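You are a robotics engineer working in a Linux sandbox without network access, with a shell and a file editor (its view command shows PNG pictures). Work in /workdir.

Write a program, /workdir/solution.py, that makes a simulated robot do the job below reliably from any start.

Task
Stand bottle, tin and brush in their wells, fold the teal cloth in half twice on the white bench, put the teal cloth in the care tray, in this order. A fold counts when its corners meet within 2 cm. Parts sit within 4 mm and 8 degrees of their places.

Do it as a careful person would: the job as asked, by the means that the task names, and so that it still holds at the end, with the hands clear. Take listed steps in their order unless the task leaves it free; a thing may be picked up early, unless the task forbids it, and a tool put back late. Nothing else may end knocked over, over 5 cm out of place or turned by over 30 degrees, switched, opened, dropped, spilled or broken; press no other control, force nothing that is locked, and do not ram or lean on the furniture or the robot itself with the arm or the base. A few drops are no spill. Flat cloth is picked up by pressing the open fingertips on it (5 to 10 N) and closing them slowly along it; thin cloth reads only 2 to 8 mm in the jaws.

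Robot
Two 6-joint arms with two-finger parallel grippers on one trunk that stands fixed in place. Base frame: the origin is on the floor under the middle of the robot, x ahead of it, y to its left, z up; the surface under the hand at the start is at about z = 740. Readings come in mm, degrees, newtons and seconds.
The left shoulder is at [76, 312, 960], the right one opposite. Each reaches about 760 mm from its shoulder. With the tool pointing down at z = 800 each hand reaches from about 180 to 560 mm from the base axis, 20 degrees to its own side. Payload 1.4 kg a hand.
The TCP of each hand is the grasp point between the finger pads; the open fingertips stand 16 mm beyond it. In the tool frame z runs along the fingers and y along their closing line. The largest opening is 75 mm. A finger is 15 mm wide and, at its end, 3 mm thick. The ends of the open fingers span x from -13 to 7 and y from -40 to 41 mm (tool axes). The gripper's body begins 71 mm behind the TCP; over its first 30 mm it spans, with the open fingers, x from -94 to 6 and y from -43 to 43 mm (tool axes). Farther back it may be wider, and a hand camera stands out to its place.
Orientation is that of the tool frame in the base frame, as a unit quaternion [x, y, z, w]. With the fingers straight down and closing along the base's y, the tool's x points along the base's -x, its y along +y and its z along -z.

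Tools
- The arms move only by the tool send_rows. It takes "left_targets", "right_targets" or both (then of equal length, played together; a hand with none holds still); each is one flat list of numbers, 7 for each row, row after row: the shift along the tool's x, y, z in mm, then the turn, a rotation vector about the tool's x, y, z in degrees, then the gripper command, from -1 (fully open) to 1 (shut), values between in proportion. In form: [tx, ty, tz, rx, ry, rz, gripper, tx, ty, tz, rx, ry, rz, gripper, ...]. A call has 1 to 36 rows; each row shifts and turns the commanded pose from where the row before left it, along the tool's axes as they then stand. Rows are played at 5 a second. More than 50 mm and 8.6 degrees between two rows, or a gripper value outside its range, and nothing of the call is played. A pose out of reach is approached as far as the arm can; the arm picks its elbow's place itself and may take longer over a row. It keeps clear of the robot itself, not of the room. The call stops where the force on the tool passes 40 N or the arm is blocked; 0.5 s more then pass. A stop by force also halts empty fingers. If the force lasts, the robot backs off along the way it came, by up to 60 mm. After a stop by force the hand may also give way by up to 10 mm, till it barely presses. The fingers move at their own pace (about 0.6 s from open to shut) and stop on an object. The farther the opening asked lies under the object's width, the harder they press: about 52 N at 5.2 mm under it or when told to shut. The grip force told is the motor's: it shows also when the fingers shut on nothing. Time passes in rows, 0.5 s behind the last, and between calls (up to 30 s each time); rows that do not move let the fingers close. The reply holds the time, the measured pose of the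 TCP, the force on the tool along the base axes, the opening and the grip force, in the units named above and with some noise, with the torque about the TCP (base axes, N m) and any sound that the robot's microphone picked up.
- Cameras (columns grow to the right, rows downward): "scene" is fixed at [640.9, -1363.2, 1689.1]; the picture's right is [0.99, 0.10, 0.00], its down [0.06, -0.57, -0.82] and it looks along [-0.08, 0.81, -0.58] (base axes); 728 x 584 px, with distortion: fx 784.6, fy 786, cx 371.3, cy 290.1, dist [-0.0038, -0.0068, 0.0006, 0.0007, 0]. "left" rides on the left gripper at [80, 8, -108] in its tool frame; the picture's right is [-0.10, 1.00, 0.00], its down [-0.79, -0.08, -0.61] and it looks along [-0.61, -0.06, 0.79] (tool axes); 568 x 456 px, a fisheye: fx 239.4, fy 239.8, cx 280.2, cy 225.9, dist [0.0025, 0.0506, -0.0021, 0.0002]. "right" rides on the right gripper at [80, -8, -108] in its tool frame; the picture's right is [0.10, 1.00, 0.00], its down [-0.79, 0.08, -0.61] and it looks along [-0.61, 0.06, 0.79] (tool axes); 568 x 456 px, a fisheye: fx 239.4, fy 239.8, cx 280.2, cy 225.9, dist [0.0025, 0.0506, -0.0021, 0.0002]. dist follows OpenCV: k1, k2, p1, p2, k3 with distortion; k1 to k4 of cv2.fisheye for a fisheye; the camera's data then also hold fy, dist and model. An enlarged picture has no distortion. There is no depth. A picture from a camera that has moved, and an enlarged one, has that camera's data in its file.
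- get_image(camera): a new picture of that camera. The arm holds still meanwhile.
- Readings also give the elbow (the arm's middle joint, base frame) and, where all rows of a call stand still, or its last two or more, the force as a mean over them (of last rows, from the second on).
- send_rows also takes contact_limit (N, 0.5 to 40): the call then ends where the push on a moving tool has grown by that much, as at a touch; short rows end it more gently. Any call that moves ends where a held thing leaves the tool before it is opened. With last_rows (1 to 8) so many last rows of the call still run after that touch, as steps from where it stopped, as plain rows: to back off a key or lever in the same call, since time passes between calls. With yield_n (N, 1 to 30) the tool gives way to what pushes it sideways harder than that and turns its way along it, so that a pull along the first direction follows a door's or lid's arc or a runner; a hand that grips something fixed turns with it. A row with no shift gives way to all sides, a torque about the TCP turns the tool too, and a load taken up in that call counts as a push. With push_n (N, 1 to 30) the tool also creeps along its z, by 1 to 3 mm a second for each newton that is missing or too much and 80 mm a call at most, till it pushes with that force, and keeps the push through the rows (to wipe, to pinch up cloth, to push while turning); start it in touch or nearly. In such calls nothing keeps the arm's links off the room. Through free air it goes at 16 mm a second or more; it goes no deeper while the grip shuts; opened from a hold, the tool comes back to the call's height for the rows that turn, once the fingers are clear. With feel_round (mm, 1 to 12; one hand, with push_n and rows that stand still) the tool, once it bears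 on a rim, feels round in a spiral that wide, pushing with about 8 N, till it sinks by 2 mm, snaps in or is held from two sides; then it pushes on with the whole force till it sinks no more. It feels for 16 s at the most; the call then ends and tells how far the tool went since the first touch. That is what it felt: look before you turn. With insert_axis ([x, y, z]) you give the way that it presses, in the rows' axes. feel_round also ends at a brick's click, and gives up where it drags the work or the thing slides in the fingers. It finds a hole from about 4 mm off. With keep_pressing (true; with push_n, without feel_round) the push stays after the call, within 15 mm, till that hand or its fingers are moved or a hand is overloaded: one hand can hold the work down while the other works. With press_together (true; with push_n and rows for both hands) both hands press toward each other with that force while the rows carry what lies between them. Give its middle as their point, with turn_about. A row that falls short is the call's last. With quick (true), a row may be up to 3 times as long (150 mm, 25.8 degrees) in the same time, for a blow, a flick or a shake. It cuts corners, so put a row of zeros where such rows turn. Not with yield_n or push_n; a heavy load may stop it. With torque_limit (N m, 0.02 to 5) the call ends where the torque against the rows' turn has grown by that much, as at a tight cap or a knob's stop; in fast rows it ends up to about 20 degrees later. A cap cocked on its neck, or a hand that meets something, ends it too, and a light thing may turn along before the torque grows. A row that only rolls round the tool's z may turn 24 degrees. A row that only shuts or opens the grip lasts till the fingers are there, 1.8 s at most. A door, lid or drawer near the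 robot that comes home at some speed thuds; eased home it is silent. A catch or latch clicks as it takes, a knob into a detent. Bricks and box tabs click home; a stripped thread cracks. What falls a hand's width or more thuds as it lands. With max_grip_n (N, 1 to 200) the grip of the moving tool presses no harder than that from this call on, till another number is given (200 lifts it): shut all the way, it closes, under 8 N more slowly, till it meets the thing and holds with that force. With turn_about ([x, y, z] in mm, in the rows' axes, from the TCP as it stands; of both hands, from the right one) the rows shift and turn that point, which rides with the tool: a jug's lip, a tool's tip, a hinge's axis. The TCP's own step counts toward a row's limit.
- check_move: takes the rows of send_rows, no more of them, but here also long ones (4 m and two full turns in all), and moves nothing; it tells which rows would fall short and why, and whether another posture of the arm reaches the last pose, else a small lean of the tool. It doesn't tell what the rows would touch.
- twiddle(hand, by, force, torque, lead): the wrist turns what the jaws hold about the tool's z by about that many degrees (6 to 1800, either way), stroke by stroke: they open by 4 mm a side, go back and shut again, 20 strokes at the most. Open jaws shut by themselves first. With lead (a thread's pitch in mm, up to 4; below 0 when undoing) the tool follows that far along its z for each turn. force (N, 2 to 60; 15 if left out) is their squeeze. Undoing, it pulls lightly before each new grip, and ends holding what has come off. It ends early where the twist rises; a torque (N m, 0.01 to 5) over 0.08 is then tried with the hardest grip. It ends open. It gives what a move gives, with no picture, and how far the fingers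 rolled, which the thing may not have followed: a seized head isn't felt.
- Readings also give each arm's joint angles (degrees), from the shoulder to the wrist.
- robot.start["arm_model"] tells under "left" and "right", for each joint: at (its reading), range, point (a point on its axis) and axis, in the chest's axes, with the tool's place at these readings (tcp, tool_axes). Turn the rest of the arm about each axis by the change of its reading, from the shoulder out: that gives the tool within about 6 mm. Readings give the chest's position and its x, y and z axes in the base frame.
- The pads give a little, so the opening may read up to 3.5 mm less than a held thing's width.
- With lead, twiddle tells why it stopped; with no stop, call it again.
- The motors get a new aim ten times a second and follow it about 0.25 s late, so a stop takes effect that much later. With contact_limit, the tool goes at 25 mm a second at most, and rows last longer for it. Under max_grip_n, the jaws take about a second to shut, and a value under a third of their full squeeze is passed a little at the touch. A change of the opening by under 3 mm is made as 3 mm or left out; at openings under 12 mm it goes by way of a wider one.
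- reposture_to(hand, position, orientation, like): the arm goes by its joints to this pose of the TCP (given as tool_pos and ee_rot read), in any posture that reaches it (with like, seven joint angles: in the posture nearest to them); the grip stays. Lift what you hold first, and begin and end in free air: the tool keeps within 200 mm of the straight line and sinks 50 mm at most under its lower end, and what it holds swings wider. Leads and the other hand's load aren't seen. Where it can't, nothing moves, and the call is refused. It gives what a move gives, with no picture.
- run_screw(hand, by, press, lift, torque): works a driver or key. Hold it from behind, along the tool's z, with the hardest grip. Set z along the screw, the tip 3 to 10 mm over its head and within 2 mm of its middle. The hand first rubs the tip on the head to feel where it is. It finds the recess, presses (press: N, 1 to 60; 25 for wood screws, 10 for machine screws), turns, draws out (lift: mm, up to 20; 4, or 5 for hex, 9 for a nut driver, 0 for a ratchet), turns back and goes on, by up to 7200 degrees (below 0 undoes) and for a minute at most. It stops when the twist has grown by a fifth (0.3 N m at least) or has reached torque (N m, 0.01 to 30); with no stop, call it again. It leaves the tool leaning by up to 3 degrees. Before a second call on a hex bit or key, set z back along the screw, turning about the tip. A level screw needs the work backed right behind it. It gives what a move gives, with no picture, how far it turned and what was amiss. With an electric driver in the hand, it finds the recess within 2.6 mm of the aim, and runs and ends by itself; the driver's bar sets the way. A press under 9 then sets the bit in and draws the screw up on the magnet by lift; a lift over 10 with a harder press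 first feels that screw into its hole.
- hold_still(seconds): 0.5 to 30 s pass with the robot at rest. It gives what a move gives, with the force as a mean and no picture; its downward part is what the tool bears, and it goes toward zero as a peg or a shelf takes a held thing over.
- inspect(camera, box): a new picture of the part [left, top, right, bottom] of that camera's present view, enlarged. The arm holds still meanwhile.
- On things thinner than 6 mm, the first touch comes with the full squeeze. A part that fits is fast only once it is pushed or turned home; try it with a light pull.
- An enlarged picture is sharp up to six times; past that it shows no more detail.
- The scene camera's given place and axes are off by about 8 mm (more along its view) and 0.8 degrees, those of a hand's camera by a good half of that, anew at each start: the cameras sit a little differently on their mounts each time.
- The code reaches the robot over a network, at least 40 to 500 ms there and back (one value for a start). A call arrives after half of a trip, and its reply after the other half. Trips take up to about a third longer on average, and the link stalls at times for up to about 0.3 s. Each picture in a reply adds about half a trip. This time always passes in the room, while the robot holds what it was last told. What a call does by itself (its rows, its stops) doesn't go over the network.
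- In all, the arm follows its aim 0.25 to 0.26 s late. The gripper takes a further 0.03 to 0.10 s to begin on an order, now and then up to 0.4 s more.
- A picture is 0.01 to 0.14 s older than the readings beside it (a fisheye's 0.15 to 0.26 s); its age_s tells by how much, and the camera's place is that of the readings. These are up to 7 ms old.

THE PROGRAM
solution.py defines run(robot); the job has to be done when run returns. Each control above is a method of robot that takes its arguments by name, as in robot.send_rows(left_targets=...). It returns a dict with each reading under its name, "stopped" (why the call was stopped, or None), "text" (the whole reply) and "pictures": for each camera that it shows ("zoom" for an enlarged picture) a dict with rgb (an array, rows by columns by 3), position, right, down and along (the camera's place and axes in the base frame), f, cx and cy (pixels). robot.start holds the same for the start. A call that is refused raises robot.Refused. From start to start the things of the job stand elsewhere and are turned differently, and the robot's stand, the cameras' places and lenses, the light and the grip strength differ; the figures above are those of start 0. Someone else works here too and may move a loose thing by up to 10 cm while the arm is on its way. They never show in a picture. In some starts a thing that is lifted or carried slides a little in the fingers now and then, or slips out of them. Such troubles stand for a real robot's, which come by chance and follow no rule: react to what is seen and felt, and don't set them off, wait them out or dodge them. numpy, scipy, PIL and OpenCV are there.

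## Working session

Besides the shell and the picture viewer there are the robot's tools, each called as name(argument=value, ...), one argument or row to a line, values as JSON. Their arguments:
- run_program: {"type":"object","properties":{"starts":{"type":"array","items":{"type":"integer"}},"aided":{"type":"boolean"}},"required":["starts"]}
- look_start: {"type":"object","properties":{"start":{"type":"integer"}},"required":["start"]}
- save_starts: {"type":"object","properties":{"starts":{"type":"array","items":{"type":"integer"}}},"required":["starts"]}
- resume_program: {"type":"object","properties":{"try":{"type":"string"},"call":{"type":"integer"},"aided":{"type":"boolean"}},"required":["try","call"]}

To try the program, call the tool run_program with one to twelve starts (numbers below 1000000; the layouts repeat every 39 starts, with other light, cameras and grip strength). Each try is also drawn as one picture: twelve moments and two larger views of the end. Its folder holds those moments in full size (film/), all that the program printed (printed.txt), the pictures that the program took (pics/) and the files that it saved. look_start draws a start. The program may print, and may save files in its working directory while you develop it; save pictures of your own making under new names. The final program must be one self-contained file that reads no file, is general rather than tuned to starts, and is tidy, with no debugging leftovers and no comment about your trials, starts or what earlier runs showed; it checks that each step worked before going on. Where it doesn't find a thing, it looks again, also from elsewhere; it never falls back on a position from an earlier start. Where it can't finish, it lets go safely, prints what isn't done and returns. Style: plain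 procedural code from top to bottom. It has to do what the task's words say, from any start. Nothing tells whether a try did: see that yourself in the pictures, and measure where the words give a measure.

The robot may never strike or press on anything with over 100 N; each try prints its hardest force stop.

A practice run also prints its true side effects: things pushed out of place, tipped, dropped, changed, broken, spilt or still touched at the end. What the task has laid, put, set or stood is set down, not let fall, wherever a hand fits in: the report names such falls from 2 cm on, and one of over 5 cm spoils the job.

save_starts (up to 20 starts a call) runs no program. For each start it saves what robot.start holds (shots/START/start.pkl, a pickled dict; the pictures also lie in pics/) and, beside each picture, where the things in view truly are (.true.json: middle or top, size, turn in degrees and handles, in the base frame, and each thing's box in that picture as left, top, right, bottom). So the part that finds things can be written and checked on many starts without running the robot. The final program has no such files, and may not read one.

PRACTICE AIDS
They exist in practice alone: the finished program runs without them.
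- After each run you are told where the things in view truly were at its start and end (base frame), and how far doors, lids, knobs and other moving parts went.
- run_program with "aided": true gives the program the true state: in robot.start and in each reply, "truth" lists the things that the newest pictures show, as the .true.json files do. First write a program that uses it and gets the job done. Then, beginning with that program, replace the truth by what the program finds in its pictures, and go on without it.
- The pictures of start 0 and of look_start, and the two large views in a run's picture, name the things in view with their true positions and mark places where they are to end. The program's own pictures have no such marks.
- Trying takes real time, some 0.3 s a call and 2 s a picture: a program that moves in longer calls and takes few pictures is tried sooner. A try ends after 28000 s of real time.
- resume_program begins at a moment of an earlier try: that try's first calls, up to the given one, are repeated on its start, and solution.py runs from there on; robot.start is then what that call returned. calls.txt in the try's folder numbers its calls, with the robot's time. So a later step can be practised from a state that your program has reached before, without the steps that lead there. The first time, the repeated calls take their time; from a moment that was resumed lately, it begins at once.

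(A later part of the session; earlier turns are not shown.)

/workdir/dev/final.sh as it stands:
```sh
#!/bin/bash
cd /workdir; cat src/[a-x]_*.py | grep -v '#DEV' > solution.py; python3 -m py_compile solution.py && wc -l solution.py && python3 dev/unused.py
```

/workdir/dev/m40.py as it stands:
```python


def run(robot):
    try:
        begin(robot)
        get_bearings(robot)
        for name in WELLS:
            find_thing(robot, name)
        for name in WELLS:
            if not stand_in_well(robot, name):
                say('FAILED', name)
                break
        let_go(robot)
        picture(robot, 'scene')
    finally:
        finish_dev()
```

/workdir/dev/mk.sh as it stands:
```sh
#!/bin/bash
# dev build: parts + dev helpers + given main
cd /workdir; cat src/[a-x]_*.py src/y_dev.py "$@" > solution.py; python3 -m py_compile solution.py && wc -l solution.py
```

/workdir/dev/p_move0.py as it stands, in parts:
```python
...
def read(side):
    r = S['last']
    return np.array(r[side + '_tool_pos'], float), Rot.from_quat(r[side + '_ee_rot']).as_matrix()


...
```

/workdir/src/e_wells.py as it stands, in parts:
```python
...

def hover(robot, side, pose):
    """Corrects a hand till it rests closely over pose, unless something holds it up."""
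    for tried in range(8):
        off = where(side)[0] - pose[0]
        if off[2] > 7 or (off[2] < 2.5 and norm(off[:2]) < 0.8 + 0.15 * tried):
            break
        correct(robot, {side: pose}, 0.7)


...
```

run_program(
  starts=[59,39,1097,1003,1044,1055,76,46,1041,2003,42,2010],
  aided=true,
)

```text
start 59: the program crashed; ended at 283 s after 254 calls; force stops 0; side effects: ck brush is still touched; picture: runs/089_start59/film.png
truly, at the start (base frame, mm): polish bottle middle [772.0, 242.0, 797.0], turned 103.0 degrees; wax tin middle [569.0, 413.0, 756.0], turned 44.0 degrees; upholstery brush middle [495.0, 292.0, 758.0], turned 69.0 degrees; teal cloth middle [529.0, 42.0, 741.0], its own corners [[342.0, 208.0, 741.0], [366.0, -135.0, 741.0], [707.0, -117.0, 741.0], [683.0, 225.0, 741.0]], 100% lying open; white bench top [645.0, 35.0, 740.0], turned -90.0 degrees; care tray top [461.0, -275.0, 744.0], turned -90.0 degrees; care tray middle [495.0, -275.0, 752.0], turned -90.0 degrees
truly, at the end (base frame, mm): polish bottle middle [604.0, -193.0, 801.0], turned 41.0 degrees; wax tin middle [605.0, -252.0, 760.0], turned 19.0 degrees; upholstery brush middle [603.0, -332.0, 769.0], turned 90.0 degrees; teal cloth middle [529.0, 42.0, 741.0], its own corners [[342.0, 208.0, 741.0], [366.0, -135.0, 741.0], [707.0, -117.0, 741.0], [683.0, 225.0, 741.0]], 100% lying open; white bench top [645.0, 35.0, 740.0], turned -90.0 degrees; care tray top [461.0, -275.0, 744.0], turned -90.0 degrees; care tray middle [495.0, -275.0, 752.0], turned -90.0 degrees; notebook middle [865.0, -385.0, 746.0], turned -10.0 degrees
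Traceback (most recent call last):
  File "solution.py", line 2438, in run
    if not stand_in_well(robot, name):
           ~~~~~~~~~~~~~^^^^^^^^^^^^^
  File "solution.py", line 1696, in stand_in_well
    known = handed = seat(robot, name, held) if goal[1] is not None else set_down(robot, side, name, held, goal)
                     ~~~~^^^^^^^^^^^^^^^^^^^
  File "solution.py", line 1656, in seat
    short = lower(robot, side, pose, (26, depth + 5, depth + 1.5) + (() if home else (8, 3)), home)
  File "solution.py", line 1590, in lower
    hover(robot, side, raised(pose, heights[-1]))
    ~~~~~^^^^^^^^^^^^^^^^^^^^^^^^^^^^^^^^^^^^^^^^
  File "solution.py", line 1942, in hover
    set_grip(robot, edges, 75)
    ~~~~~~~~^^^^^^^^^^^^^^^^^^
  File "solution.py", line 320, in set_grip
    paths = {s: [(*S['aim'][s], S['grip'][s] + (g - S['grip'][s]) * k / rows) for k in range(1, rows + 1)] for s in sides}
                   ~~~~~~~~^^^
KeyError: 'r'

start 39: the program crashed; ended at 343 s after 266 calls; force stops 0; side effects: ck brush is still touched; picture: runs/089_start39/film.png
truly, at the start (base frame, mm): polish bottle middle [370.0, 341.0, 797.0], turned 27.0 degrees; wax tin middle [521.0, 271.0, 756.0], turned -97.0 degrees; upholstery brush middle [617.0, 298.0, 758.0], turned 25.0 degrees; teal cloth middle [520.0, -2.0, 741.0], its own corners [[345.0, 176.0, 741.0], [345.0, -167.0, 741.0], [687.0, -173.0, 741.0], [686.0, 170.0, 741.0]], 100% lying open; white bench top [645.0, -15.0, 740.0], turned -90.0 degrees; care tray top [461.0, -325.0, 744.0], turned -90.0 degrees; care tray middle [495.0, -325.0, 752.0], turned -90.0 degrees
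truly, at the end (base frame, mm): polish bottle middle [604.0, -244.0, 801.0], turned -56.0 degrees; wax tin middle [606.0, -302.0, 760.0], turned -116.0 degrees; upholstery brush middle [602.0, -382.0, 767.0], turned 90.0 degrees; teal cloth middle [520.0, -2.0, 741.0], its own corners [[345.0, 176.0, 741.0], [345.0, -167.0, 741.0], [687.0, -173.0, 741.0], [686.0, 170.0, 741.0]], 100% lying open; white bench top [645.0, -15.0, 740.0], turned -90.0 degrees; care tray top [461.0, -325.0, 744.0], turned -90.0 degrees; care tray middle [495.0, -325.0, 752.0], turned -90.0 degrees; notebook middle [865.0, -435.0, 746.0], turned -10.0 degrees
Traceback (most recent call last):
  File "solution.py", line 2438, in run
    if not stand_in_well(robot, name):
           ~~~~~~~~~~~~~^^^^^^^^^^^^^
  File "solution.py", line 1696, in stand_in_well
    known = handed = seat(robot, name, held) if goal[1] is not None else set_down(robot, side, name, held, goal)
                     ~~~~^^^^^^^^^^^^^^^^^^^
  File "solution.py", line 1656, in seat
    short = lower(robot, side, pose, (26, depth + 5, depth + 1.5) + (() if home else (8, 3)), home)
  File "solution.py", line 1590, in lower
    hover(robot, side, raised(pose, heights[-1]))
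    ~~~~~^^^^^^^^^^^^^^^^^^^^^^^^^^^^^^^^^^^^^^^^
  File "solution.py", line 1942, in hover
    set_grip(robot, edges, 75)
    ~~~~~~~~^^^^^^^^^^^^^^^^^^
  File "solution.py", line 320, in set_grip
    paths = {s: [(*S['aim'][s], S['grip'][s] + (g - S['grip'][s]) * k / rows) for k in range(1, rows + 1)] for s in sides}
                   ~~~~~~~~^^^
KeyError: 'r'

start 1097: the program crashed; ended at 272 s after 257 calls; force stops 0; side effects: ck brush is still touched; picture: runs/089_start1097/film.png
truly, at the start (base frame, mm): polish bottle middle [652.0, 180.0, 797.0], turned -18.0 degrees; wax tin middle [407.0, 175.0, 756.0], turned 32.0 degrees; upholstery brush middle [372.0, 318.0, 758.0], turned -107.0 degrees; teal cloth middle [554.0, -48.0, 741.0], its own corners [[378.0, 130.0, 741.0], [379.0, -213.0, 741.0], [721.0, -219.0, 741.0], [720.0, 124.0, 741.0]], 100% lying open; white bench top [645.0, -65.0, 740.0], turned -90.0 degrees; care tray top [461.0, -375.0, 744.0], turned -90.0 degrees; care tray middle [495.0, -375.0, 752.0], turned -90.0 degrees
truly, at the end (base frame, mm): polish bottle middle [605.0, -294.0, 801.0], turned -79.0 degrees; wax tin middle [605.0, -352.0, 760.0], turned 26.0 degrees; upholstery brush middle [603.0, -432.0, 765.0], turned -90.0 degrees; teal cloth middle [554.0, -48.0, 741.0], its own corners [[378.0, 130.0, 741.0], [379.0, -213.0, 741.0], [721.0, -219.0, 741.0], [720.0, 124.0, 741.0]], 100% lying open; white bench top [645.0, -65.0, 740.0], turned -90.0 degrees; care tray top [461.0, -375.0, 744.0], turned -90.0 degrees; care tray middle [495.0, -375.0, 752.0], turned -90.0 degrees; notebook middle [865.0, -485.0, 746.0], turned -10.0 degrees
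Traceback (most recent call last):
  File "solution.py", line 2438, in run
    if not stand_in_well(robot, name):
           ~~~~~~~~~~~~~^^^^^^^^^^^^^
  File "solution.py", line 1696, in stand_in_well
    known = handed = seat(robot, name, held) if goal[1] is not None else set_down(robot, side, name, held, goal)
                     ~~~~^^^^^^^^^^^^^^^^^^^
  File "solution.py", line 1656, in seat
    short = lower(robot, side, pose, (26, depth + 5, depth + 1.5) + (() if home else (8, 3)), home)
  File "solution.py", line 1590, in lower
    hover(robot, side, raised(pose, heights[-1]))
    ~~~~~^^^^^^^^^^^^^^^^^^^^^^^^^^^^^^^^^^^^^^^^
  File "solution.py", line 1942, in hover
    set_grip(robot, edges, 75)
    ~~~~~~~~^^^^^^^^^^^^^^^^^^
  File "solution.py", line 320, in set_grip
    paths = {s: [(*S['aim'][s], S['grip'][s] + (g - S['grip'][s]) * k / rows) for k in range(1, rows + 1)] for s in sides}
                   ~~~~~~~~^^^
KeyError: 'r'

start 1003: the program crashed; ended at 336 s after 276 calls; force stops 0; side effects: ck brush is still touched; picture: runs/089_start1003/film.png
truly, at the start (base frame, mm): polish bottle middle [346.0, 192.0, 797.0], turned 123.0 degrees; wax tin middle [283.0, 331.0, 756.0], turned 102.0 degrees; upholstery brush middle [698.0, 212.0, 758.0], turned -43.0 degrees; teal cloth middle [493.0, -50.0, 741.0], its own corners [[306.0, 116.0, 741.0], [330.0, -227.0, 741.0], [671.0, -210.0, 741.0], [647.0, 133.0, 741.0]], 100% lying open; white bench top [595.0, -65.0, 740.0], turned -90.0 degrees; care tray top [411.0, -375.0, 744.0], turned -90.0 degrees; care tray middle [445.0, -375.0, 752.0], turned -90.0 degrees
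truly, at the end (base frame, mm): polish bottle middle [555.0, -294.0, 801.0], turned 57.0 degrees; wax tin middle [555.0, -353.0, 760.0], turned 77.0 degrees; upholstery brush middle [553.0, -433.0, 764.0], turned 90.0 degrees; teal cloth middle [493.0, -50.0, 741.0], its own corners [[305.0, 115.0, 741.0], [330.0, -227.0, 741.0], [671.0, -210.0, 741.0], [647.0, 133.0, 741.0]], 100% lying open; white bench top [595.0, -65.0, 740.0], turned -90.0 degrees; care tray top [411.0, -375.0, 744.0], turned -90.0 degrees; care tray middle [445.0, -375.0, 752.0], turned -90.0 degrees; notebook middle [815.0, -485.0, 746.0], turned -10.0 degrees
Traceback (most recent call last):
  File "solution.py", line 2438, in run
    if not stand_in_well(robot, name):
           ~~~~~~~~~~~~~^^^^^^^^^^^^^
  File "solution.py", line 1696, in stand_in_well
    known = handed = seat(robot, name, held) if goal[1] is not None else set_down(robot, side, name, held, goal)
                     ~~~~^^^^^^^^^^^^^^^^^^^
  File "solution.py", line 1656, in seat
    short = lower(robot, side, pose, (26, depth + 5, depth + 1.5) + (() if home else (8, 3)), home)
  File "solution.py", line 1590, in lower
    hover(robot, side, raised(pose, heights[-1]))
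    ~~~~~^^^^^^^^^^^^^^^^^^^^^^^^^^^^^^^^^^^^^^^^
  File "solution.py", line 1942, in hover
    set_grip(robot, edges, 75)
    ~~~~~~~~^^^^^^^^^^^^^^^^^^
  File "solution.py", line 320, in set_grip
    paths = {s: [(*S['aim'][s], S['grip'][s] + (g - S['grip'][s]) * k / rows) for k in range(1, rows + 1)] for s in sides}
                   ~~~~~~~~^^^
KeyError: 'r'

start 1044: the program crashed; ended at 339 s after 278 calls; force stops 0; side effects: ck brush is still touched; picture: runs/089_start1044/film.png
truly, at the start (base frame, mm): polish bottle middle [655.0, 358.0, 797.0], turned 3.0 degrees; wax tin middle [499.0, 308.0, 756.0], turned 168.0 degrees; upholstery brush middle [344.0, 345.0, 758.0], turned 17.0 degrees; teal cloth middle [517.0, 44.0, 741.0], its own corners [[337.0, 218.0, 741.0], [346.0, -125.0, 741.0], [688.0, -123.0, 741.0], [679.0, 220.0, 741.0]], 100% lying open; white bench top [595.0, 35.0, 740.0], turned -90.0 degrees; care tray top [411.0, -275.0, 744.0], turned -90.0 degrees; care tray middle [445.0, -275.0, 752.0], turned -90.0 degrees
truly, at the end (base frame, mm): polish bottle middle [556.0, -193.0, 801.0], turned -63.0 degrees; wax tin middle [555.0, -252.0, 760.0], turned 162.0 degrees; upholstery brush middle [554.0, -333.0, 763.0], turned 90.0 degrees; teal cloth middle [517.0, 44.0, 741.0], its own corners [[337.0, 218.0, 741.0], [346.0, -125.0, 741.0], [688.0, -123.0, 741.0], [679.0, 220.0, 741.0]], 100% lying open; white bench top [595.0, 35.0, 740.0], turned -90.0 degrees; care tray top [411.0, -275.0, 744.0], turned -90.0 degrees; care tray middle [445.0, -275.0, 752.0], turned -90.0 degrees; notebook middle [815.0, -385.0, 746.0], turned -10.0 degrees
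Traceback (most recent call last):
  File "solution.py", line 2438, in run
    if not stand_in_well(robot, name):
           ~~~~~~~~~~~~~^^^^^^^^^^^^^
  File "solution.py", line 1696, in stand_in_well
    known = handed = seat(robot, name, held) if goal[1] is not None else set_down(robot, side, name, held, goal)
                     ~~~~^^^^^^^^^^^^^^^^^^^
  File "solution.py", line 1656, in seat
    short = lower(robot, side, pose, (26, depth + 5, depth + 1.5) + (() if home else (8, 3)), home)
  File "solution.py", line 1590, in lower
    hover(robot, side, raised(pose, heights[-1]))
    ~~~~~^^^^^^^^^^^^^^^^^^^^^^^^^^^^^^^^^^^^^^^^
  File "solution.py", line 1942, in hover
    set_grip(robot, edges, 75)
    ~~~~~~~~^^^^^^^^^^^^^^^^^^
  File "solution.py", line 320, in set_grip
    paths = {s: [(*S['aim'][s], S['grip'][s] + (g - S['grip'][s]) * k / rows) for k in range(1, rows + 1)] for s in sides}
                   ~~~~~~~~^^^
KeyError: 'r'

start 1055: the program crashed; ended at 317 s after 252 calls; force stops 0; side effects: ck brush is still touched; picture: runs/089_start1055/film.png
truly, at the start (base frame, mm): polish bottle middle [345.0, 266.0, 797.0], turned 108.0 degrees; wax tin middle [505.0, 276.0, 756.0], turned 173.0 degrees; upholstery brush middle [419.0, 324.0, 758.0], turned 65.0 degrees; teal cloth middle [482.0, 43.0, 741.0], its own corners [[289.0, 202.0, 741.0], [325.0, -139.0, 741.0], [666.0, -110.0, 741.0], [629.0, 232.0, 741.0]], 100% lying open; white bench top [595.0, 35.0, 740.0], turned -90.0 degrees; care tray top [411.0, -275.0, 744.0], turned -90.0 degrees; care tray middle [445.0, -275.0, 752.0], turned -90.0 degrees
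truly, at the end (base frame, mm): polish bottle middle [556.0, -192.0, 801.0], turned 49.0 degrees; wax tin middle [555.0, -251.0, 760.0], turned 154.0 degrees; upholstery brush middle [555.0, -332.0, 763.0], turned 90.0 degrees; teal cloth middle [482.0, 43.0, 741.0], its own corners [[289.0, 202.0, 741.0], [325.0, -139.0, 741.0], [666.0, -110.0, 741.0], [629.0, 232.0, 741.0]], 100% lying open; white bench top [595.0, 35.0, 740.0], turned -90.0 degrees; care tray top [411.0, -275.0, 744.0], turned -90.0 degrees; care tray middle [445.0, -275.0, 752.0], turned -90.0 degrees; notebook middle [815.0, -385.0, 746.0], turned -10.0 degrees
Traceback (most recent call last):
  File "solution.py", line 2438, in run
    if not stand_in_well(robot, name):
           ~~~~~~~~~~~~~^^^^^^^^^^^^^
  File "solution.py", line 1696, in stand_in_well
    known = handed = seat(robot, name, held) if goal[1] is not None else set_down(robot, side, name, held, goal)
                     ~~~~^^^^^^^^^^^^^^^^^^^
  File "solution.py", line 1656, in seat
    short = lower(robot, side, pose, (26, depth + 5, depth + 1.5) + (() if home else (8, 3)), home)
  File "solution.py", line 1590, in lower
    hover(robot, side, raised(pose, heights[-1]))
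    ~~~~~^^^^^^^^^^^^^^^^^^^^^^^^^^^^^^^^^^^^^^^^
  File "solution.py", line 1942, in hover
    set_grip(robot, edges, 75)
    ~~~~~~~~^^^^^^^^^^^^^^^^^^
  File "solution.py", line 320, in set_grip
    paths = {s: [(*S['aim'][s], S['grip'][s] + (g - S['grip'][s]) * k / rows) for k in range(1, rows + 1)] for s in sides}
                   ~~~~~~~~^^^
KeyError: 'r'

start 76: the program crashed; ended at 375 s after 254 calls; force stops 0; side effects: ck brush is still touched; picture: runs/089_start76/film.png
truly, at the start (base frame, mm): polish bottle middle [440.0, 261.0, 797.0], turned -43.0 degrees; wax tin middle [561.0, 242.0, 756.0], turned 129.0 degrees; upholstery brush middle [479.0, 366.0, 758.0], turned -28.0 degrees; teal cloth middle [539.0, 9.0, 741.0], its own corners [[361.0, 185.0, 741.0], [366.0, -158.0, 741.0], [708.0, -160.0, 741.0], [703.0, 183.0, 741.0]], 100% lying open; white bench top [595.0, -15.0, 740.0], turned -90.0 degrees; care tray top [411.0, -325.0, 744.0], turned -90.0 degrees; care tray middle [445.0, -325.0, 752.0], turned -90.0 degrees
truly, at the end (base frame, mm): polish bottle middle [555.0, -244.0, 801.0], turned -110.0 degrees; wax tin middle [555.0, -302.0, 760.0], turned 122.0 degrees; upholstery brush middle [555.0, -386.0, 765.0], turned -90.0 degrees; teal cloth middle [539.0, 9.0, 741.0], its own corners [[361.0, 185.0, 741.0], [366.0, -158.0, 741.0], [708.0, -160.0, 741.0], [703.0, 183.0, 741.0]], 100% lying open; white bench top [595.0, -15.0, 740.0], turned -90.0 degrees; care tray top [411.0, -325.0, 744.0], turned -90.0 degrees; care tray middle [445.0, -325.0, 752.0], turned -90.0 degrees; notebook middle [815.0, -435.0, 746.0], turned -10.0 degrees
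Traceback (most recent call last):
  File "solution.py", line 2438, in run
    if not stand_in_well(robot, name):
           ~~~~~~~~~~~~~^^^^^^^^^^^^^
  File "solution.py", line 1696, in stand_in_well
    known = handed = seat(robot, name, held) if goal[1] is not None else set_down(robot, side, name, held, goal)
                     ~~~~^^^^^^^^^^^^^^^^^^^
  File "solution.py", line 1656, in seat
    short = lower(robot, side, pose, (26, depth + 5, depth + 1.5) + (() if home else (8, 3)), home)
  File "solution.py", line 1590, in lower
    hover(robot, side, raised(pose, heights[-1]))
    ~~~~~^^^^^^^^^^^^^^^^^^^^^^^^^^^^^^^^^^^^^^^^
  File "solution.py", line 1942, in hover
    set_grip(robot, edges, 75)
    ~~~~~~~~^^^^^^^^^^^^^^^^^^
  File "solution.py", line 320, in set_grip
    paths = {s: [(*S['aim'][s], S['grip'][s] + (g - S['grip'][s]) * k / rows) for k in range(1, rows + 1)] for s in sides}
                   ~~~~~~~~^^^
KeyError: 'r'

start 46: the program crashed; ended at 302 s after 261 calls; force stops 0; side effects: ck brush is still touched; picture: runs/089_start46/film.png
truly, at the start (base frame, mm): polish bottle middle [505.0, 324.0, 797.0], turned -9.0 degrees; wax tin middle [633.0, 413.0, 756.0], turned -57.0 degrees; upholstery brush middle [387.0, 293.0, 758.0], turned -1.0 degrees; teal cloth middle [507.0, 35.0, 741.0], its own corners [[310.0, 190.0, 741.0], [355.0, -151.0, 741.0], [694.0, -114.0, 741.0], [650.0, 227.0, 741.0]], 100% lying open; white bench top [645.0, 35.0, 740.0], turned -90.0 degrees; care tray top [461.0, -275.0, 744.0], turned -90.0 degrees; care tray middle [495.0, -275.0, 752.0], turned -90.0 degrees
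truly, at the end (base frame, mm): polish bottle middle [606.0, -194.0, 801.0], turned -70.0 degrees; wax tin middle [605.0, -252.0, 760.0], turned -82.0 degrees; upholstery brush middle [603.0, -333.0, 769.0], turned 90.0 degrees; teal cloth middle [507.0, 35.0, 741.0], its own corners [[310.0, 190.0, 741.0], [354.0, -151.0, 741.0], [694.0, -114.0, 741.0], [650.0, 227.0, 741.0]], 100% lying open; white bench top [645.0, 35.0, 740.0], turned -90.0 degrees; care tray top [461.0, -275.0, 744.0], turned -90.0 degrees; care tray middle [495.0, -275.0, 752.0], turned -90.0 degrees; notebook middle [865.0, -385.0, 746.0], turned -10.0 degrees
Traceback (most recent call last):
  File "solution.py", line 2438, in run
    if not stand_in_well(robot, name):
           ~~~~~~~~~~~~~^^^^^^^^^^^^^
  File "solution.py", line 1696, in stand_in_well
    known = handed = seat(robot, name, held) if goal[1] is not None else set_down(robot, side, name, held, goal)
                     ~~~~^^^^^^^^^^^^^^^^^^^
  File "solution.py", line 1656, in seat
    short = lower(robot, side, pose, (26, depth + 5, depth + 1.5) + (() if home else (8, 3)), home)
  File "solution.py", line 1590, in lower
    hover(robot, side, raised(pose, heights[-1]))
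    ~~~~~^^^^^^^^^^^^^^^^^^^^^^^^^^^^^^^^^^^^^^^^
  File "solution.py", line 1942, in hover
    set_grip(robot, edges, 75)
    ~~~~~~~~^^^^^^^^^^^^^^^^^^
  File "solution.py", line 320, in set_grip
    paths = {s: [(*S['aim'][s], S['grip'][s] + (g - S['grip'][s]) * k / rows) for k in range(1, rows + 1)] for s in sides}
                   ~~~~~~~~^^^
KeyError: 'r'

start 1041: the program crashed; ended at 358 s after 256 calls; force stops 0; side effects: ck brush is still touched; picture: runs/089_start1041/film.png
truly, at the start (base frame, mm): polish bottle middle [471.0, 283.0, 797.0], turned 39.0 degrees; wax tin middle [617.0, 320.0, 756.0], turned 163.0 degrees; upholstery brush middle [381.0, 302.0, 758.0], turned 52.0 degrees; teal cloth middle [436.0, 32.0, 741.0], its own corners [[232.0, 177.0, 741.0], [293.0, -161.0, 741.0], [630.0, -107.0, 741.0], [569.0, 230.0, 741.0]], 100% lying open; white bench top [545.0, -15.0, 740.0], turned -90.0 degrees; care tray top [361.0, -325.0, 744.0], turned -90.0 degrees; care tray middle [395.0, -325.0, 752.0], turned -90.0 degrees
truly, at the end (base frame, mm): polish bottle middle [504.0, -244.0, 801.0], turned -42.0 degrees; wax tin middle [505.0, -301.0, 760.0], turned 143.0 degrees; upholstery brush middle [505.0, -385.0, 766.0], turned -90.0 degrees; teal cloth middle [436.0, 32.0, 741.0], its own corners [[232.0, 177.0, 741.0], [293.0, -161.0, 741.0], [630.0, -107.0, 741.0], [569.0, 230.0, 741.0]], 100% lying open; white bench top [545.0, -15.0, 740.0], turned -90.0 degrees; care tray top [361.0, -325.0, 744.0], turned -90.0 degrees; care tray middle [395.0, -325.0, 752.0], turned -90.0 degrees; notebook middle [765.0, -435.0, 746.0], turned -10.0 degrees
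Traceback (most recent call last):
  File "solution.py", line 2438, in run
    if not stand_in_well(robot, name):
           ~~~~~~~~~~~~~^^^^^^^^^^^^^
  File "solution.py", line 1696, in stand_in_well
    known = handed = seat(robot, name, held) if goal[1] is not None else set_down(robot, side, name, held, goal)
                     ~~~~^^^^^^^^^^^^^^^^^^^
  File "solution.py", line 1656, in seat
    short = lower(robot, side, pose, (26, depth + 5, depth + 1.5) + (() if home else (8, 3)), home)
  File "solution.py", line 1590, in lower
    hover(robot, side, raised(pose, heights[-1]))
    ~~~~~^^^^^^^^^^^^^^^^^^^^^^^^^^^^^^^^^^^^^^^^
  File "solution.py", line 1942, in hover
    set_grip(robot, edges, 75)
    ~~~~~~~~^^^^^^^^^^^^^^^^^^
  File "solution.py", line 320, in set_grip
    paths = {s: [(*S['aim'][s], S['grip'][s] + (g - S['grip'][s]) * k / rows) for k in range(1, rows + 1)] for s in sides}
                   ~~~~~~~~^^^
KeyError: 'r'

start 2003: the program crashed; ended at 275 s after 270 calls; force stops 0; side effects: ck brush is still touched; picture: runs/089_start2003/film.png
truly, at the start (base frame, mm): polish bottle middle [334.0, 268.0, 797.0], turned 72.0 degrees; wax tin middle [545.0, 179.0, 756.0], turned -86.0 degrees; upholstery brush middle [483.0, 282.0, 758.0], turned -94.0 degrees; teal cloth middle [472.0, -52.0, 741.0], its own corners [[301.0, 130.0, 741.0], [293.0, -213.0, 741.0], [635.0, -227.0, 741.0], [642.0, 116.0, 741.0]], 100% lying open; white bench top [545.0, -65.0, 740.0], turned -90.0 degrees; care tray top [361.0, -375.0, 744.0], turned -90.0 degrees; care tray middle [395.0, -375.0, 752.0], turned -90.0 degrees
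truly, at the end (base frame, mm): polish bottle middle [506.0, -293.0, 801.0], turned -2.0 degrees; wax tin middle [506.0, -353.0, 760.0], turned -88.0 degrees; upholstery brush middle [504.0, -435.0, 765.0], turned -90.0 degrees; teal cloth middle [472.0, -52.0, 741.0], its own corners [[301.0, 130.0, 741.0], [293.0, -213.0, 741.0], [635.0, -227.0, 741.0], [642.0, 116.0, 741.0]], 100% lying open; white bench top [545.0, -65.0, 740.0], turned -90.0 degrees; care tray top [361.0, -375.0, 744.0], turned -90.0 degrees; care tray middle [395.0, -375.0, 752.0], turned -90.0 degrees; notebook middle [765.0, -485.0, 746.0], turned -10.0 degrees
Traceback (most recent call last):
  File "solution.py", line 2438, in run
    if not stand_in_well(robot, name):
           ~~~~~~~~~~~~~^^^^^^^^^^^^^
  File "solution.py", line 1696, in stand_in_well
    known = handed = seat(robot, name, held) if goal[1] is not None else set_down(robot, side, name, held, goal)
                     ~~~~^^^^^^^^^^^^^^^^^^^
  File "solution.py", line 1656, in seat
    short = lower(robot, side, pose, (26, depth + 5, depth + 1.5) + (() if home else (8, 3)), home)
  File "solution.py", line 1590, in lower
    hover(robot, side, raised(pose, heights[-1]))
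    ~~~~~^^^^^^^^^^^^^^^^^^^^^^^^^^^^^^^^^^^^^^^^
  File "solution.py", line 1942, in hover
    set_grip(robot, edges, 75)
    ~~~~~~~~^^^^^^^^^^^^^^^^^^
  File "solution.py", line 320, in set_grip
    paths = {s: [(*S['aim'][s], S['grip'][s] + (g - S['grip'][s]) * k / rows) for k in range(1, rows + 1)] for s in sides}
                   ~~~~~~~~^^^
KeyError: 'r'

start 42: the program crashed; ended at 324 s after 253 calls; force stops 0; side effects: ck brush is still touched; picture: runs/089_start42/film.png
truly, at the start (base frame, mm): polish bottle middle [488.0, 393.0, 797.0], turned 159.0 degrees; wax tin middle [574.0, 391.0, 756.0], turned 14.0 degrees; upholstery brush middle [317.0, 338.0, 758.0], turned 120.0 degrees; teal cloth middle [511.0, 112.0, 741.0], its own corners [[332.0, 286.0, 741.0], [340.0, -57.0, 741.0], [681.0, -55.0, 741.0], [673.0, 288.0, 741.0]], 100% lying open; white bench top [595.0, 85.0, 740.0], turned -90.0 degrees; care tray top [411.0, -225.0, 744.0], turned -90.0 degrees; care tray middle [445.0, -225.0, 752.0], turned -90.0 degrees
truly, at the end (base frame, mm): polish bottle middle [554.0, -144.0, 801.0], turned 85.0 degrees; wax tin middle [554.0, -203.0, 760.0], turned -6.0 degrees; upholstery brush middle [555.0, -282.0, 766.0], turned -90.0 degrees; teal cloth middle [511.0, 112.0, 741.0], its own corners [[332.0, 286.0, 741.0], [340.0, -57.0, 741.0], [681.0, -55.0, 741.0], [673.0, 288.0, 741.0]], 100% lying open; white bench top [595.0, 85.0, 740.0], turned -90.0 degrees; care tray top [411.0, -225.0, 744.0], turned -90.0 degrees; care tray middle [445.0, -225.0, 752.0], turned -90.0 degrees; notebook middle [815.0, -335.0, 746.0], turned -10.0 degrees
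Traceback (most recent call last):
  File "solution.py", line 2438, in run
    if not stand_in_well(robot, name):
           ~~~~~~~~~~~~~^^^^^^^^^^^^^
  File "solution.py", line 1696, in stand_in_well
    known = handed = seat(robot, name, held) if goal[1] is not None else set_down(robot, side, name, held, goal)
                     ~~~~^^^^^^^^^^^^^^^^^^^
  File "solution.py", line 1656, in seat
    short = lower(robot, side, pose, (26, depth + 5, depth + 1.5) + (() if home else (8, 3)), home)
  File "solution.py", line 1590, in lower
    hover(robot, side, raised(pose, heights[-1]))
    ~~~~~^^^^^^^^^^^^^^^^^^^^^^^^^^^^^^^^^^^^^^^^
  File "solution.py", line 1942, in hover
    set_grip(robot, edges, 75)
    ~~~~~~~~^^^^^^^^^^^^^^^^^^
  File "solution.py", line 320, in set_grip
    paths = {s: [(*S['aim'][s], S['grip'][s] + (g - S['grip'][s]) * k / rows) for k in range(1, rows + 1)] for s in sides}
                   ~~~~~~~~^^^
KeyError: 'r'

start 2010: the program crashed; ended at 258 s after 221 calls; force stops 0; side effects: ck brush is still touched; picture: runs/089_start2010/film.png
truly, at the start (base frame, mm): polish bottle middle [577.0, 257.0, 797.0], turned 112.0 degrees; wax tin middle [477.0, 225.0, 756.0], turned 60.0 degrees; upholstery brush middle [390.0, 304.0, 758.0], turned 172.0 degrees; teal cloth middle [516.0, -1.0, 741.0], its own corners [[321.0, 155.0, 741.0], [362.0, -186.0, 741.0], [702.0, -151.0, 741.0], [661.0, 190.0, 741.0]], 100% lying open; white bench top [645.0, -15.0, 740.0], turned -90.0 degrees; care tray top [461.0, -325.0, 744.0], turned -90.0 degrees; care tray middle [495.0, -325.0, 752.0], turned -90.0 degrees
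truly, at the end (base frame, mm): polish bottle middle [605.0, -245.0, 801.0], turned 41.0 degrees; wax tin middle [604.0, -303.0, 760.0], turned 61.0 degrees; upholstery brush middle [602.0, -383.0, 768.0], turned -90.0 degrees; teal cloth middle [516.0, -1.0, 741.0], its own corners [[321.0, 155.0, 741.0], [362.0, -186.0, 741.0], [702.0, -151.0, 741.0], [661.0, 190.0, 741.0]], 100% lying open; white bench top [645.0, -15.0, 740.0], turned -90.0 degrees; care tray top [460.0, -326.0, 744.0], turned -90.0 degrees; care tray middle [494.0, -326.0, 752.0], turned -90.0 degrees; notebook middle [865.0, -435.0, 746.0], turned -10.0 degrees
Traceback (most recent call last):
  File "solution.py", line 2438, in run
    if not stand_in_well(robot, name):
           ~~~~~~~~~~~~~^^^^^^^^^^^^^
  File "solution.py", line 1696, in stand_in_well
    known = handed = seat(robot, name, held) if goal[1] is not None else set_down(robot, side, name, held, goal)
                     ~~~~^^^^^^^^^^^^^^^^^^^
  File "solution.py", line 1656, in seat
    short = lower(robot, side, pose, (26, depth + 5, depth + 1.5) + (() if home else (8, 3)), home)
  File "solution.py", line 1590, in lower
    hover(robot, side, raised(pose, heights[-1]))
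    ~~~~~^^^^^^^^^^^^^^^^^^^^^^^^^^^^^^^^^^^^^^^^
  File "solution.py", line 1942, in hover
    set_grip(robot, edges, 75)
    ~~~~~~~~^^^^^^^^^^^^^^^^^^
  File "solution.py", line 320, in set_grip
    paths = {s: [(*S['aim'][s], S['grip'][s] + (g - S['grip'][s]) * k / rows) for k in range(1, rows + 1)] for s in sides}
                   ~~~~~~~~^^^
KeyError: 'r'
```

```bash
cd /workdir && sed -i 's/def hover(robot, side, pose)/def poise(robot, side, pose)/; s/hover(robot, side, raised(pose, heights\[-1\]))/poise(robot, side, raised(pose, heights[-1]))/' src/e_wells.py && cat > dev/dups.py <<'E'
import ast,glob,collections
t=ast.parse(''.join(open(f).read() for f in sorted(glob.glob('/workdir/src/[a-x]_*.py'))))
n=[x.name for x in t.body if isinstance(x,ast.FunctionDef)]+[y.id for x in t.body if isinstance(x,ast.Assign) for y in x.targets if isinstance(y,ast.Name)]
print('duplicates:',[k for k,c in collections.Counter(n).items() if c>1])
E
echo 'python3 dev/dups.py' >> dev/mk.sh; echo 'python3 dev/dups.py' >> dev/final.sh; dev/mk.sh dev/m40.py; grep -n "poise\|hover(" solution.py
```

```text
2444 solution.py
duplicates: []
1571:def poise(robot, side, pose):
1590:            poise(robot, side, raised(pose, heights[-1]))
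1940:def hover(robot, edges, opening):
2008:    if not hover(robot, edges_at(S['corners']), opening):
2082:    if not hover(robot, {side: (point, left, yaw)}, opening):
2190:    if not hover(robot, {side: (point, left, yaw)}, 30.0):
```

run_program(
  starts=[59,39,1097,1003,1044,1055,76,46,1041,2003,42,2010],
  aided=true,
)

```text
start 59: the program ran to its end; ended at 319 s after 290 calls; force stops 0; side effects: none; picture: runs/090_start59/film.png
truly, at the start (base frame, mm): polish bottle middle [772.0, 242.0, 797.0], turned 103.0 degrees; wax tin middle [569.0, 413.0, 756.0], turned 44.0 degrees; upholstery brush middle [495.0, 292.0, 758.0], turned 69.0 degrees; teal cloth middle [529.0, 42.0, 741.0], its own corners [[342.0, 208.0, 741.0], [366.0, -135.0, 741.0], [707.0, -117.0, 741.0], [683.0, 225.0, 741.0]], 100% lying open; white bench top [645.0, 35.0, 740.0], turned -90.0 degrees; care tray top [461.0, -275.0, 744.0], turned -90.0 degrees; care tray middle [495.0, -275.0, 752.0], turned -90.0 degrees
truly, at the end (base frame, mm): polish bottle middle [604.0, -194.0, 801.0], turned 38.0 degrees; wax tin middle [605.0, -252.0, 760.0], turned 10.0 degrees; upholstery brush middle [606.0, -332.0, 762.0], turned 90.0 degrees; teal cloth middle [529.0, 42.0, 741.0], its own corners [[342.0, 208.0, 741.0], [366.0, -135.0, 741.0], [707.0, -117.0, 741.0], [683.0, 225.0, 741.0]], 100% lying open; white bench top [645.0, 35.0, 740.0], turned -90.0 degrees; care tray top [461.0, -275.0, 744.0], turned -90.0 degrees; care tray middle [495.0, -275.0, 752.0], turned -90.0 degrees

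start 39: the program ran to its end; ended at 350 s after 269 calls; force stops 0; side effects: none; picture: runs/090_start39/film.png
truly, at the start (base frame, mm): polish bottle middle [370.0, 341.0, 797.0], turned 27.0 degrees; wax tin middle [521.0, 271.0, 756.0], turned -97.0 degrees; upholstery brush middle [617.0, 298.0, 758.0], turned 25.0 degrees; teal cloth middle [520.0, -2.0, 741.0], its own corners [[345.0, 176.0, 741.0], [345.0, -167.0, 741.0], [687.0, -173.0, 741.0], [686.0, 170.0, 741.0]], 100% lying open; white bench top [645.0, -15.0, 740.0], turned -90.0 degrees; care tray top [461.0, -325.0, 744.0], turned -90.0 degrees; care tray middle [495.0, -325.0, 752.0], turned -90.0 degrees
truly, at the end (base frame, mm): polish bottle middle [603.0, -243.0, 801.0], turned -55.0 degrees; wax tin middle [606.0, -302.0, 760.0], turned -124.0 degrees; upholstery brush middle [604.0, -381.0, 762.0], turned 90.0 degrees; teal cloth middle [520.0, -2.0, 741.0], its own corners [[345.0, 176.0, 741.0], [345.0, -167.0, 741.0], [687.0, -173.0, 741.0], [686.0, 170.0, 741.0]], 100% lying open; white bench top [645.0, -15.0, 740.0], turned -90.0 degrees; care tray top [461.0, -325.0, 744.0], turned -90.0 degrees; care tray middle [495.0, -325.0, 752.0], turned -90.0 degrees

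start 1097: the program ran to its end; ended at 279 s after 262 calls; force stops 0; side effects: none; picture: runs/090_start1097/film.png
truly, at the start (base frame, mm): polish bottle middle [652.0, 180.0, 797.0], turned -18.0 degrees; wax tin middle [407.0, 175.0, 756.0], turned 32.0 degrees; upholstery brush middle [372.0, 318.0, 758.0], turned -107.0 degrees; teal cloth middle [554.0, -48.0, 741.0], its own corners [[378.0, 130.0, 741.0], [379.0, -213.0, 741.0], [721.0, -219.0, 741.0], [720.0, 124.0, 741.0]], 100% lying open; white bench top [645.0, -65.0, 740.0], turned -90.0 degrees; care tray top [461.0, -375.0, 744.0], turned -90.0 degrees; care tray middle [495.0, -375.0, 752.0], turned -90.0 degrees
truly, at the end (base frame, mm): polish bottle middle [605.0, -294.0, 801.0], turned -80.0 degrees; wax tin middle [605.0, -353.0, 760.0], turned 30.0 degrees; upholstery brush middle [604.0, -433.0, 762.0], turned -90.0 degrees; teal cloth middle [554.0, -48.0, 741.0], its own corners [[378.0, 130.0, 741.0], [379.0, -213.0, 741.0], [721.0, -219.0, 741.0], [720.0, 124.0, 741.0]], 100% lying open; white bench top [645.0, -65.0, 740.0], turned -90.0 degrees; care tray top [461.0, -375.0, 744.0], turned -90.0 degrees; care tray middle [495.0, -375.0, 752.0], turned -90.0 degrees

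start 1003: the program ran to its end; ended at 338 s after 278 calls; force stops 0; side effects: none; picture: runs/090_start1003/film.png
truly, at the start (base frame, mm): polish bottle middle [346.0, 192.0, 797.0], turned 123.0 degrees; wax tin middle [283.0, 331.0, 756.0], turned 102.0 degrees; upholstery brush middle [698.0, 212.0, 758.0], turned -43.0 degrees; teal cloth middle [493.0, -50.0, 741.0], its own corners [[306.0, 116.0, 741.0], [330.0, -227.0, 741.0], [671.0, -210.0, 741.0], [647.0, 133.0, 741.0]], 100% lying open; white bench top [595.0, -65.0, 740.0], turned -90.0 degrees; care tray top [411.0, -375.0, 744.0], turned -90.0 degrees; care tray middle [445.0, -375.0, 752.0], turned -90.0 degrees
truly, at the end (base frame, mm): polish bottle middle [554.0, -293.0, 801.0], turned 59.0 degrees; wax tin middle [557.0, -352.0, 760.0], turned 92.0 degrees; upholstery brush middle [555.0, -432.0, 762.0], turned 90.0 degrees; teal cloth middle [493.0, -50.0, 741.0], its own corners [[306.0, 116.0, 741.0], [330.0, -227.0, 741.0], [671.0, -210.0, 741.0], [647.0, 133.0, 741.0]], 100% lying open; white bench top [595.0, -65.0, 740.0], turned -90.0 degrees; care tray top [411.0, -375.0, 744.0], turned -90.0 degrees; care tray middle [445.0, -375.0, 752.0], turned -90.0 degrees

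start 1044: the program ran to its end; ended at 323 s after 262 calls; force stops 0; side effects: none; picture: runs/090_start1044/film.png
truly, at the start (base frame, mm): polish bottle middle [655.0, 358.0, 797.0], turned 3.0 degrees; wax tin middle [499.0, 308.0, 756.0], turned 168.0 degrees; upholstery brush middle [344.0, 345.0, 758.0], turned 17.0 degrees; teal cloth middle [517.0, 44.0, 741.0], its own corners [[337.0, 218.0, 741.0], [346.0, -125.0, 741.0], [688.0, -123.0, 741.0], [679.0, 220.0, 741.0]], 100% lying open; white bench top [595.0, 35.0, 740.0], turned -90.0 degrees; care tray top [411.0, -275.0, 744.0], turned -90.0 degrees; care tray middle [445.0, -275.0, 752.0], turned -90.0 degrees
truly, at the end (base frame, mm): polish bottle middle [556.0, -194.0, 801.0], turned -70.0 degrees; wax tin middle [554.0, -253.0, 760.0], turned 152.0 degrees; upholstery brush middle [554.0, -331.0, 762.0], turned 90.0 degrees; teal cloth middle [517.0, 44.0, 741.0], its own corners [[337.0, 218.0, 741.0], [346.0, -126.0, 741.0], [688.0, -123.0, 741.0], [679.0, 220.0, 741.0]], 100% lying open; white bench top [595.0, 35.0, 740.0], turned -90.0 degrees; care tray top [411.0, -275.0, 744.0], turned -90.0 degrees; care tray middle [445.0, -275.0, 752.0], turned -90.0 degrees

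start 1055: the program ran to its end; ended at 327 s after 262 calls; force stops 0; side effects: none; picture: runs/090_start1055/film.png
truly, at the start (base frame, mm): polish bottle middle [345.0, 266.0, 797.0], turned 108.0 degrees; wax tin middle [505.0, 276.0, 756.0], turned 173.0 degrees; upholstery brush middle [419.0, 324.0, 758.0], turned 65.0 degrees; teal cloth middle [482.0, 43.0, 741.0], its own corners [[289.0, 202.0, 741.0], [325.0, -139.0, 741.0], [666.0, -110.0, 741.0], [629.0, 232.0, 741.0]], 100% lying open; white bench top [595.0, 35.0, 740.0], turned -90.0 degrees; care tray top [411.0, -275.0, 744.0], turned -90.0 degrees; care tray middle [445.0, -275.0, 752.0], turned -90.0 degrees
truly, at the end (base frame, mm): polish bottle middle [555.0, -194.0, 801.0], turned 45.0 degrees; wax tin middle [557.0, -252.0, 760.0], turned 163.0 degrees; upholstery brush middle [555.0, -330.0, 762.0], turned 90.0 degrees; teal cloth middle [482.0, 43.0, 741.0], its own corners [[289.0, 202.0, 741.0], [325.0, -139.0, 741.0], [666.0, -110.0, 741.0], [629.0, 232.0, 741.0]], 100% lying open; white bench top [595.0, 35.0, 740.0], turned -90.0 degrees; care tray top [411.0, -275.0, 744.0], turned -90.0 degrees

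start 76: the program ran to its end; ended at 386 s after 260 calls; force stops 0; side effects: none; picture: runs/090_start76/film.png
truly, at the start (base frame, mm): polish bottle middle [440.0, 261.0, 797.0], turned -43.0 degrees; wax tin middle [561.0, 242.0, 756.0], turned 129.0 degrees; upholstery brush middle [479.0, 366.0, 758.0], turned -28.0 degrees; teal cloth middle [539.0, 9.0, 741.0], its own corners [[361.0, 185.0, 741.0], [366.0, -158.0, 741.0], [708.0, -160.0, 741.0], [703.0, 183.0, 741.0]], 100% lying open; white bench top [595.0, -15.0, 740.0], turned -90.0 degrees; care tray top [411.0, -325.0, 744.0], turned -90.0 degrees; care tray middle [445.0, -325.0, 752.0], turned -90.0 degrees
truly, at the end (base frame, mm): polish bottle middle [556.0, -244.0, 801.0], turned -109.0 degrees; wax tin middle [555.0, -302.0, 760.0], turned 123.0 degrees; upholstery brush middle [554.0, -387.0, 762.0], turned -90.0 degrees; teal cloth middle [539.0, 9.0, 741.0], its own corners [[361.0, 185.0, 741.0], [366.0, -158.0, 741.0], [708.0, -160.0, 741.0], [703.0, 183.0, 741.0]], 100% lying open; white bench top [595.0, -15.0, 740.0], turned -90.0 degrees; care tray top [411.0, -325.0, 744.0], turned -90.0 degrees

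start 46: the program ran to its end; ended at 323 s after 277 calls; force stops 0; side effects: none; picture: runs/090_start46/film.png
truly, at the start (base frame, mm): polish bottle middle [505.0, 324.0, 797.0], turned -9.0 degrees; wax tin middle [633.0, 413.0, 756.0], turned -57.0 degrees; upholstery brush middle [387.0, 293.0, 758.0], turned -1.0 degrees; teal cloth middle [507.0, 35.0, 741.0], its own corners [[310.0, 190.0, 741.0], [355.0, -151.0, 741.0], [694.0, -114.0, 741.0], [650.0, 227.0, 741.0]], 100% lying open; white bench top [645.0, 35.0, 740.0], turned -90.0 degrees; care tray top [461.0, -275.0, 744.0], turned -90.0 degrees; care tray middle [495.0, -275.0, 752.0], turned -90.0 degrees
truly, at the end (base frame, mm): polish bottle middle [605.0, -194.0, 801.0], turned -77.0 degrees; wax tin middle [605.0, -252.0, 760.0], turned -101.0 degrees; upholstery brush middle [604.0, -331.0, 762.0], turned 90.0 degrees; teal cloth middle [507.0, 35.0, 741.0], its own corners [[310.0, 190.0, 741.0], [355.0, -151.0, 741.0], [694.0, -114.0, 741.0], [650.0, 227.0, 741.0]], 100% lying open; white bench top [645.0, 35.0, 740.0], turned -90.0 degrees; care tray top [461.0, -275.0, 744.0], turned -90.0 degrees; care tray middle [495.0, -275.0, 752.0], turned -90.0 degrees

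start 1041: the program ran to its end; ended at 363 s after 260 calls; force stops 0; side effects: none; picture: runs/090_start1041/film.png
truly, at the start (base frame, mm): polish bottle middle [471.0, 283.0, 797.0], turned 39.0 degrees; wax tin middle [617.0, 320.0, 756.0], turned 163.0 degrees; upholstery brush middle [381.0, 302.0, 758.0], turned 52.0 degrees; teal cloth middle [436.0, 32.0, 741.0], its own corners [[232.0, 177.0, 741.0], [293.0, -161.0, 741.0], [630.0, -107.0, 741.0], [569.0, 230.0, 741.0]], 100% lying open; white bench top [545.0, -15.0, 740.0], turned -90.0 degrees; care tray top [361.0, -325.0, 744.0], turned -90.0 degrees; care tray middle [395.0, -325.0, 752.0], turned -90.0 degrees
truly, at the end (base frame, mm): polish bottle middle [504.0, -244.0, 801.0], turned -32.0 degrees; wax tin middle [506.0, -302.0, 760.0], turned 155.0 degrees; upholstery brush middle [505.0, -386.0, 762.0], turned -90.0 degrees; teal cloth middle [436.0, 32.0, 741.0], its own corners [[232.0, 177.0, 741.0], [293.0, -161.0, 741.0], [630.0, -107.0, 741.0], [569.0, 230.0, 741.0]], 100% lying open; white bench top [545.0, -15.0, 740.0], turned -90.0 degrees; care tray top [361.0, -325.0, 744.0], turned -90.0 degrees; care tray middle [395.0, -325.0, 752.0], turned -90.0 degrees

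start 2003: the program ran to its end; ended at 246 s after 233 calls; force stops 0; side effects: none; picture: runs/090_start2003/film.png
truly, at the start (base frame, mm): polish bottle middle [334.0, 268.0, 797.0], turned 72.0 degrees; wax tin middle [545.0, 179.0, 756.0], turned -86.0 degrees; upholstery brush middle [483.0, 282.0, 758.0], turned -94.0 degrees; teal cloth middle [472.0, -52.0, 741.0], its own corners [[301.0, 130.0, 741.0], [293.0, -213.0, 741.0], [635.0, -227.0, 741.0], [642.0, 116.0, 741.0]], 100% lying open; white bench top [545.0, -65.0, 740.0], turned -90.0 degrees; care tray top [361.0, -375.0, 744.0], turned -90.0 degrees; care tray middle [395.0, -375.0, 752.0], turned -90.0 degrees
truly, at the end (base frame, mm): polish bottle middle [505.0, -294.0, 801.0], turned -3.0 degrees; wax tin middle [507.0, -352.0, 760.0], turned -46.0 degrees; upholstery brush middle [504.0, -435.0, 762.0], turned -90.0 degrees; teal cloth middle [472.0, -52.0, 741.0], its own corners [[301.0, 130.0, 741.0], [293.0, -213.0, 741.0], [635.0, -227.0, 741.0], [642.0, 116.0, 741.0]], 100% lying open; white bench top [545.0, -65.0, 740.0], turned -90.0 degrees; care tray top [361.0, -375.0, 744.0], turned -90.0 degrees; care tray middle [395.0, -375.0, 752.0], turned -90.0 degrees

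start 42: the program ran to its end; ended at 336 s after 264 calls; force stops 0; side effects: none; picture: runs/090_start42/film.png
truly, at the start (base frame, mm): polish bottle middle [488.0, 393.0, 797.0], turned 159.0 degrees; wax tin middle [574.0, 391.0, 756.0], turned 14.0 degrees; upholstery brush middle [317.0, 338.0, 758.0], turned 120.0 degrees; teal cloth middle [511.0, 112.0, 741.0], its own corners [[332.0, 286.0, 741.0], [340.0, -57.0, 741.0], [681.0, -55.0, 741.0], [673.0, 288.0, 741.0]], 100% lying open; white bench top [595.0, 85.0, 740.0], turned -90.0 degrees; care tray top [411.0, -225.0, 744.0], turned -90.0 degrees; care tray middle [445.0, -225.0, 752.0], turned -90.0 degrees
truly, at the end (base frame, mm): polish bottle middle [556.0, -143.0, 801.0], turned 79.0 degrees; wax tin middle [555.0, -203.0, 760.0], turned -14.0 degrees; upholstery brush middle [555.0, -281.0, 762.0], turned -90.0 degrees; teal cloth middle [511.0, 112.0, 741.0], its own corners [[332.0, 286.0, 741.0], [340.0, -57.0, 741.0], [681.0, -55.0, 741.0], [673.0, 288.0, 741.0]], 100% lying open; white bench top [595.0, 85.0, 740.0], turned -90.0 degrees; care tray top [411.0, -225.0, 744.0], turned -90.0 degrees; care tray middle [445.0, -225.0, 752.0], turned -90.0 degrees

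start 2010: the program ran to its end; ended at 267 s after 232 calls; force stops 0; side effects: none; picture: runs/090_start2010/film.png
truly, at the start (base frame, mm): polish bottle middle [577.0, 257.0, 797.0], turned 112.0 degrees; wax tin middle [477.0, 225.0, 756.0], turned 60.0 degrees; upholstery brush middle [390.0, 304.0, 758.0], turned 172.0 degrees; teal cloth middle [516.0, -1.0, 741.0], its own corners [[321.0, 155.0, 741.0], [362.0, -186.0, 741.0], [702.0, -151.0, 741.0], [661.0, 190.0, 741.0]], 100% lying open; white bench top [645.0, -15.0, 740.0], turned -90.0 degrees; care tray top [461.0, -325.0, 744.0], turned -90.0 degrees; care tray middle [495.0, -325.0, 752.0], turned -90.0 degrees
truly, at the end (base frame, mm): polish bottle middle [605.0, -244.0, 801.0], turned 40.0 degrees; wax tin middle [605.0, -303.0, 760.0], turned 51.0 degrees; upholstery brush middle [604.0, -383.0, 762.0], turned -90.0 degrees; teal cloth middle [516.0, -1.0, 741.0], its own corners [[321.0, 155.0, 741.0], [362.0, -185.0, 741.0], [702.0, -151.0, 741.0], [661.0, 190.0, 741.0]], 100% lying open; white bench top [645.0, -15.0, 740.0], turned -90.0 degrees; care tray top [460.0, -325.0, 744.0], turned -90.0 degrees; care tray middle [494.0, -325.0, 752.0], turned -90.0 degrees
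```

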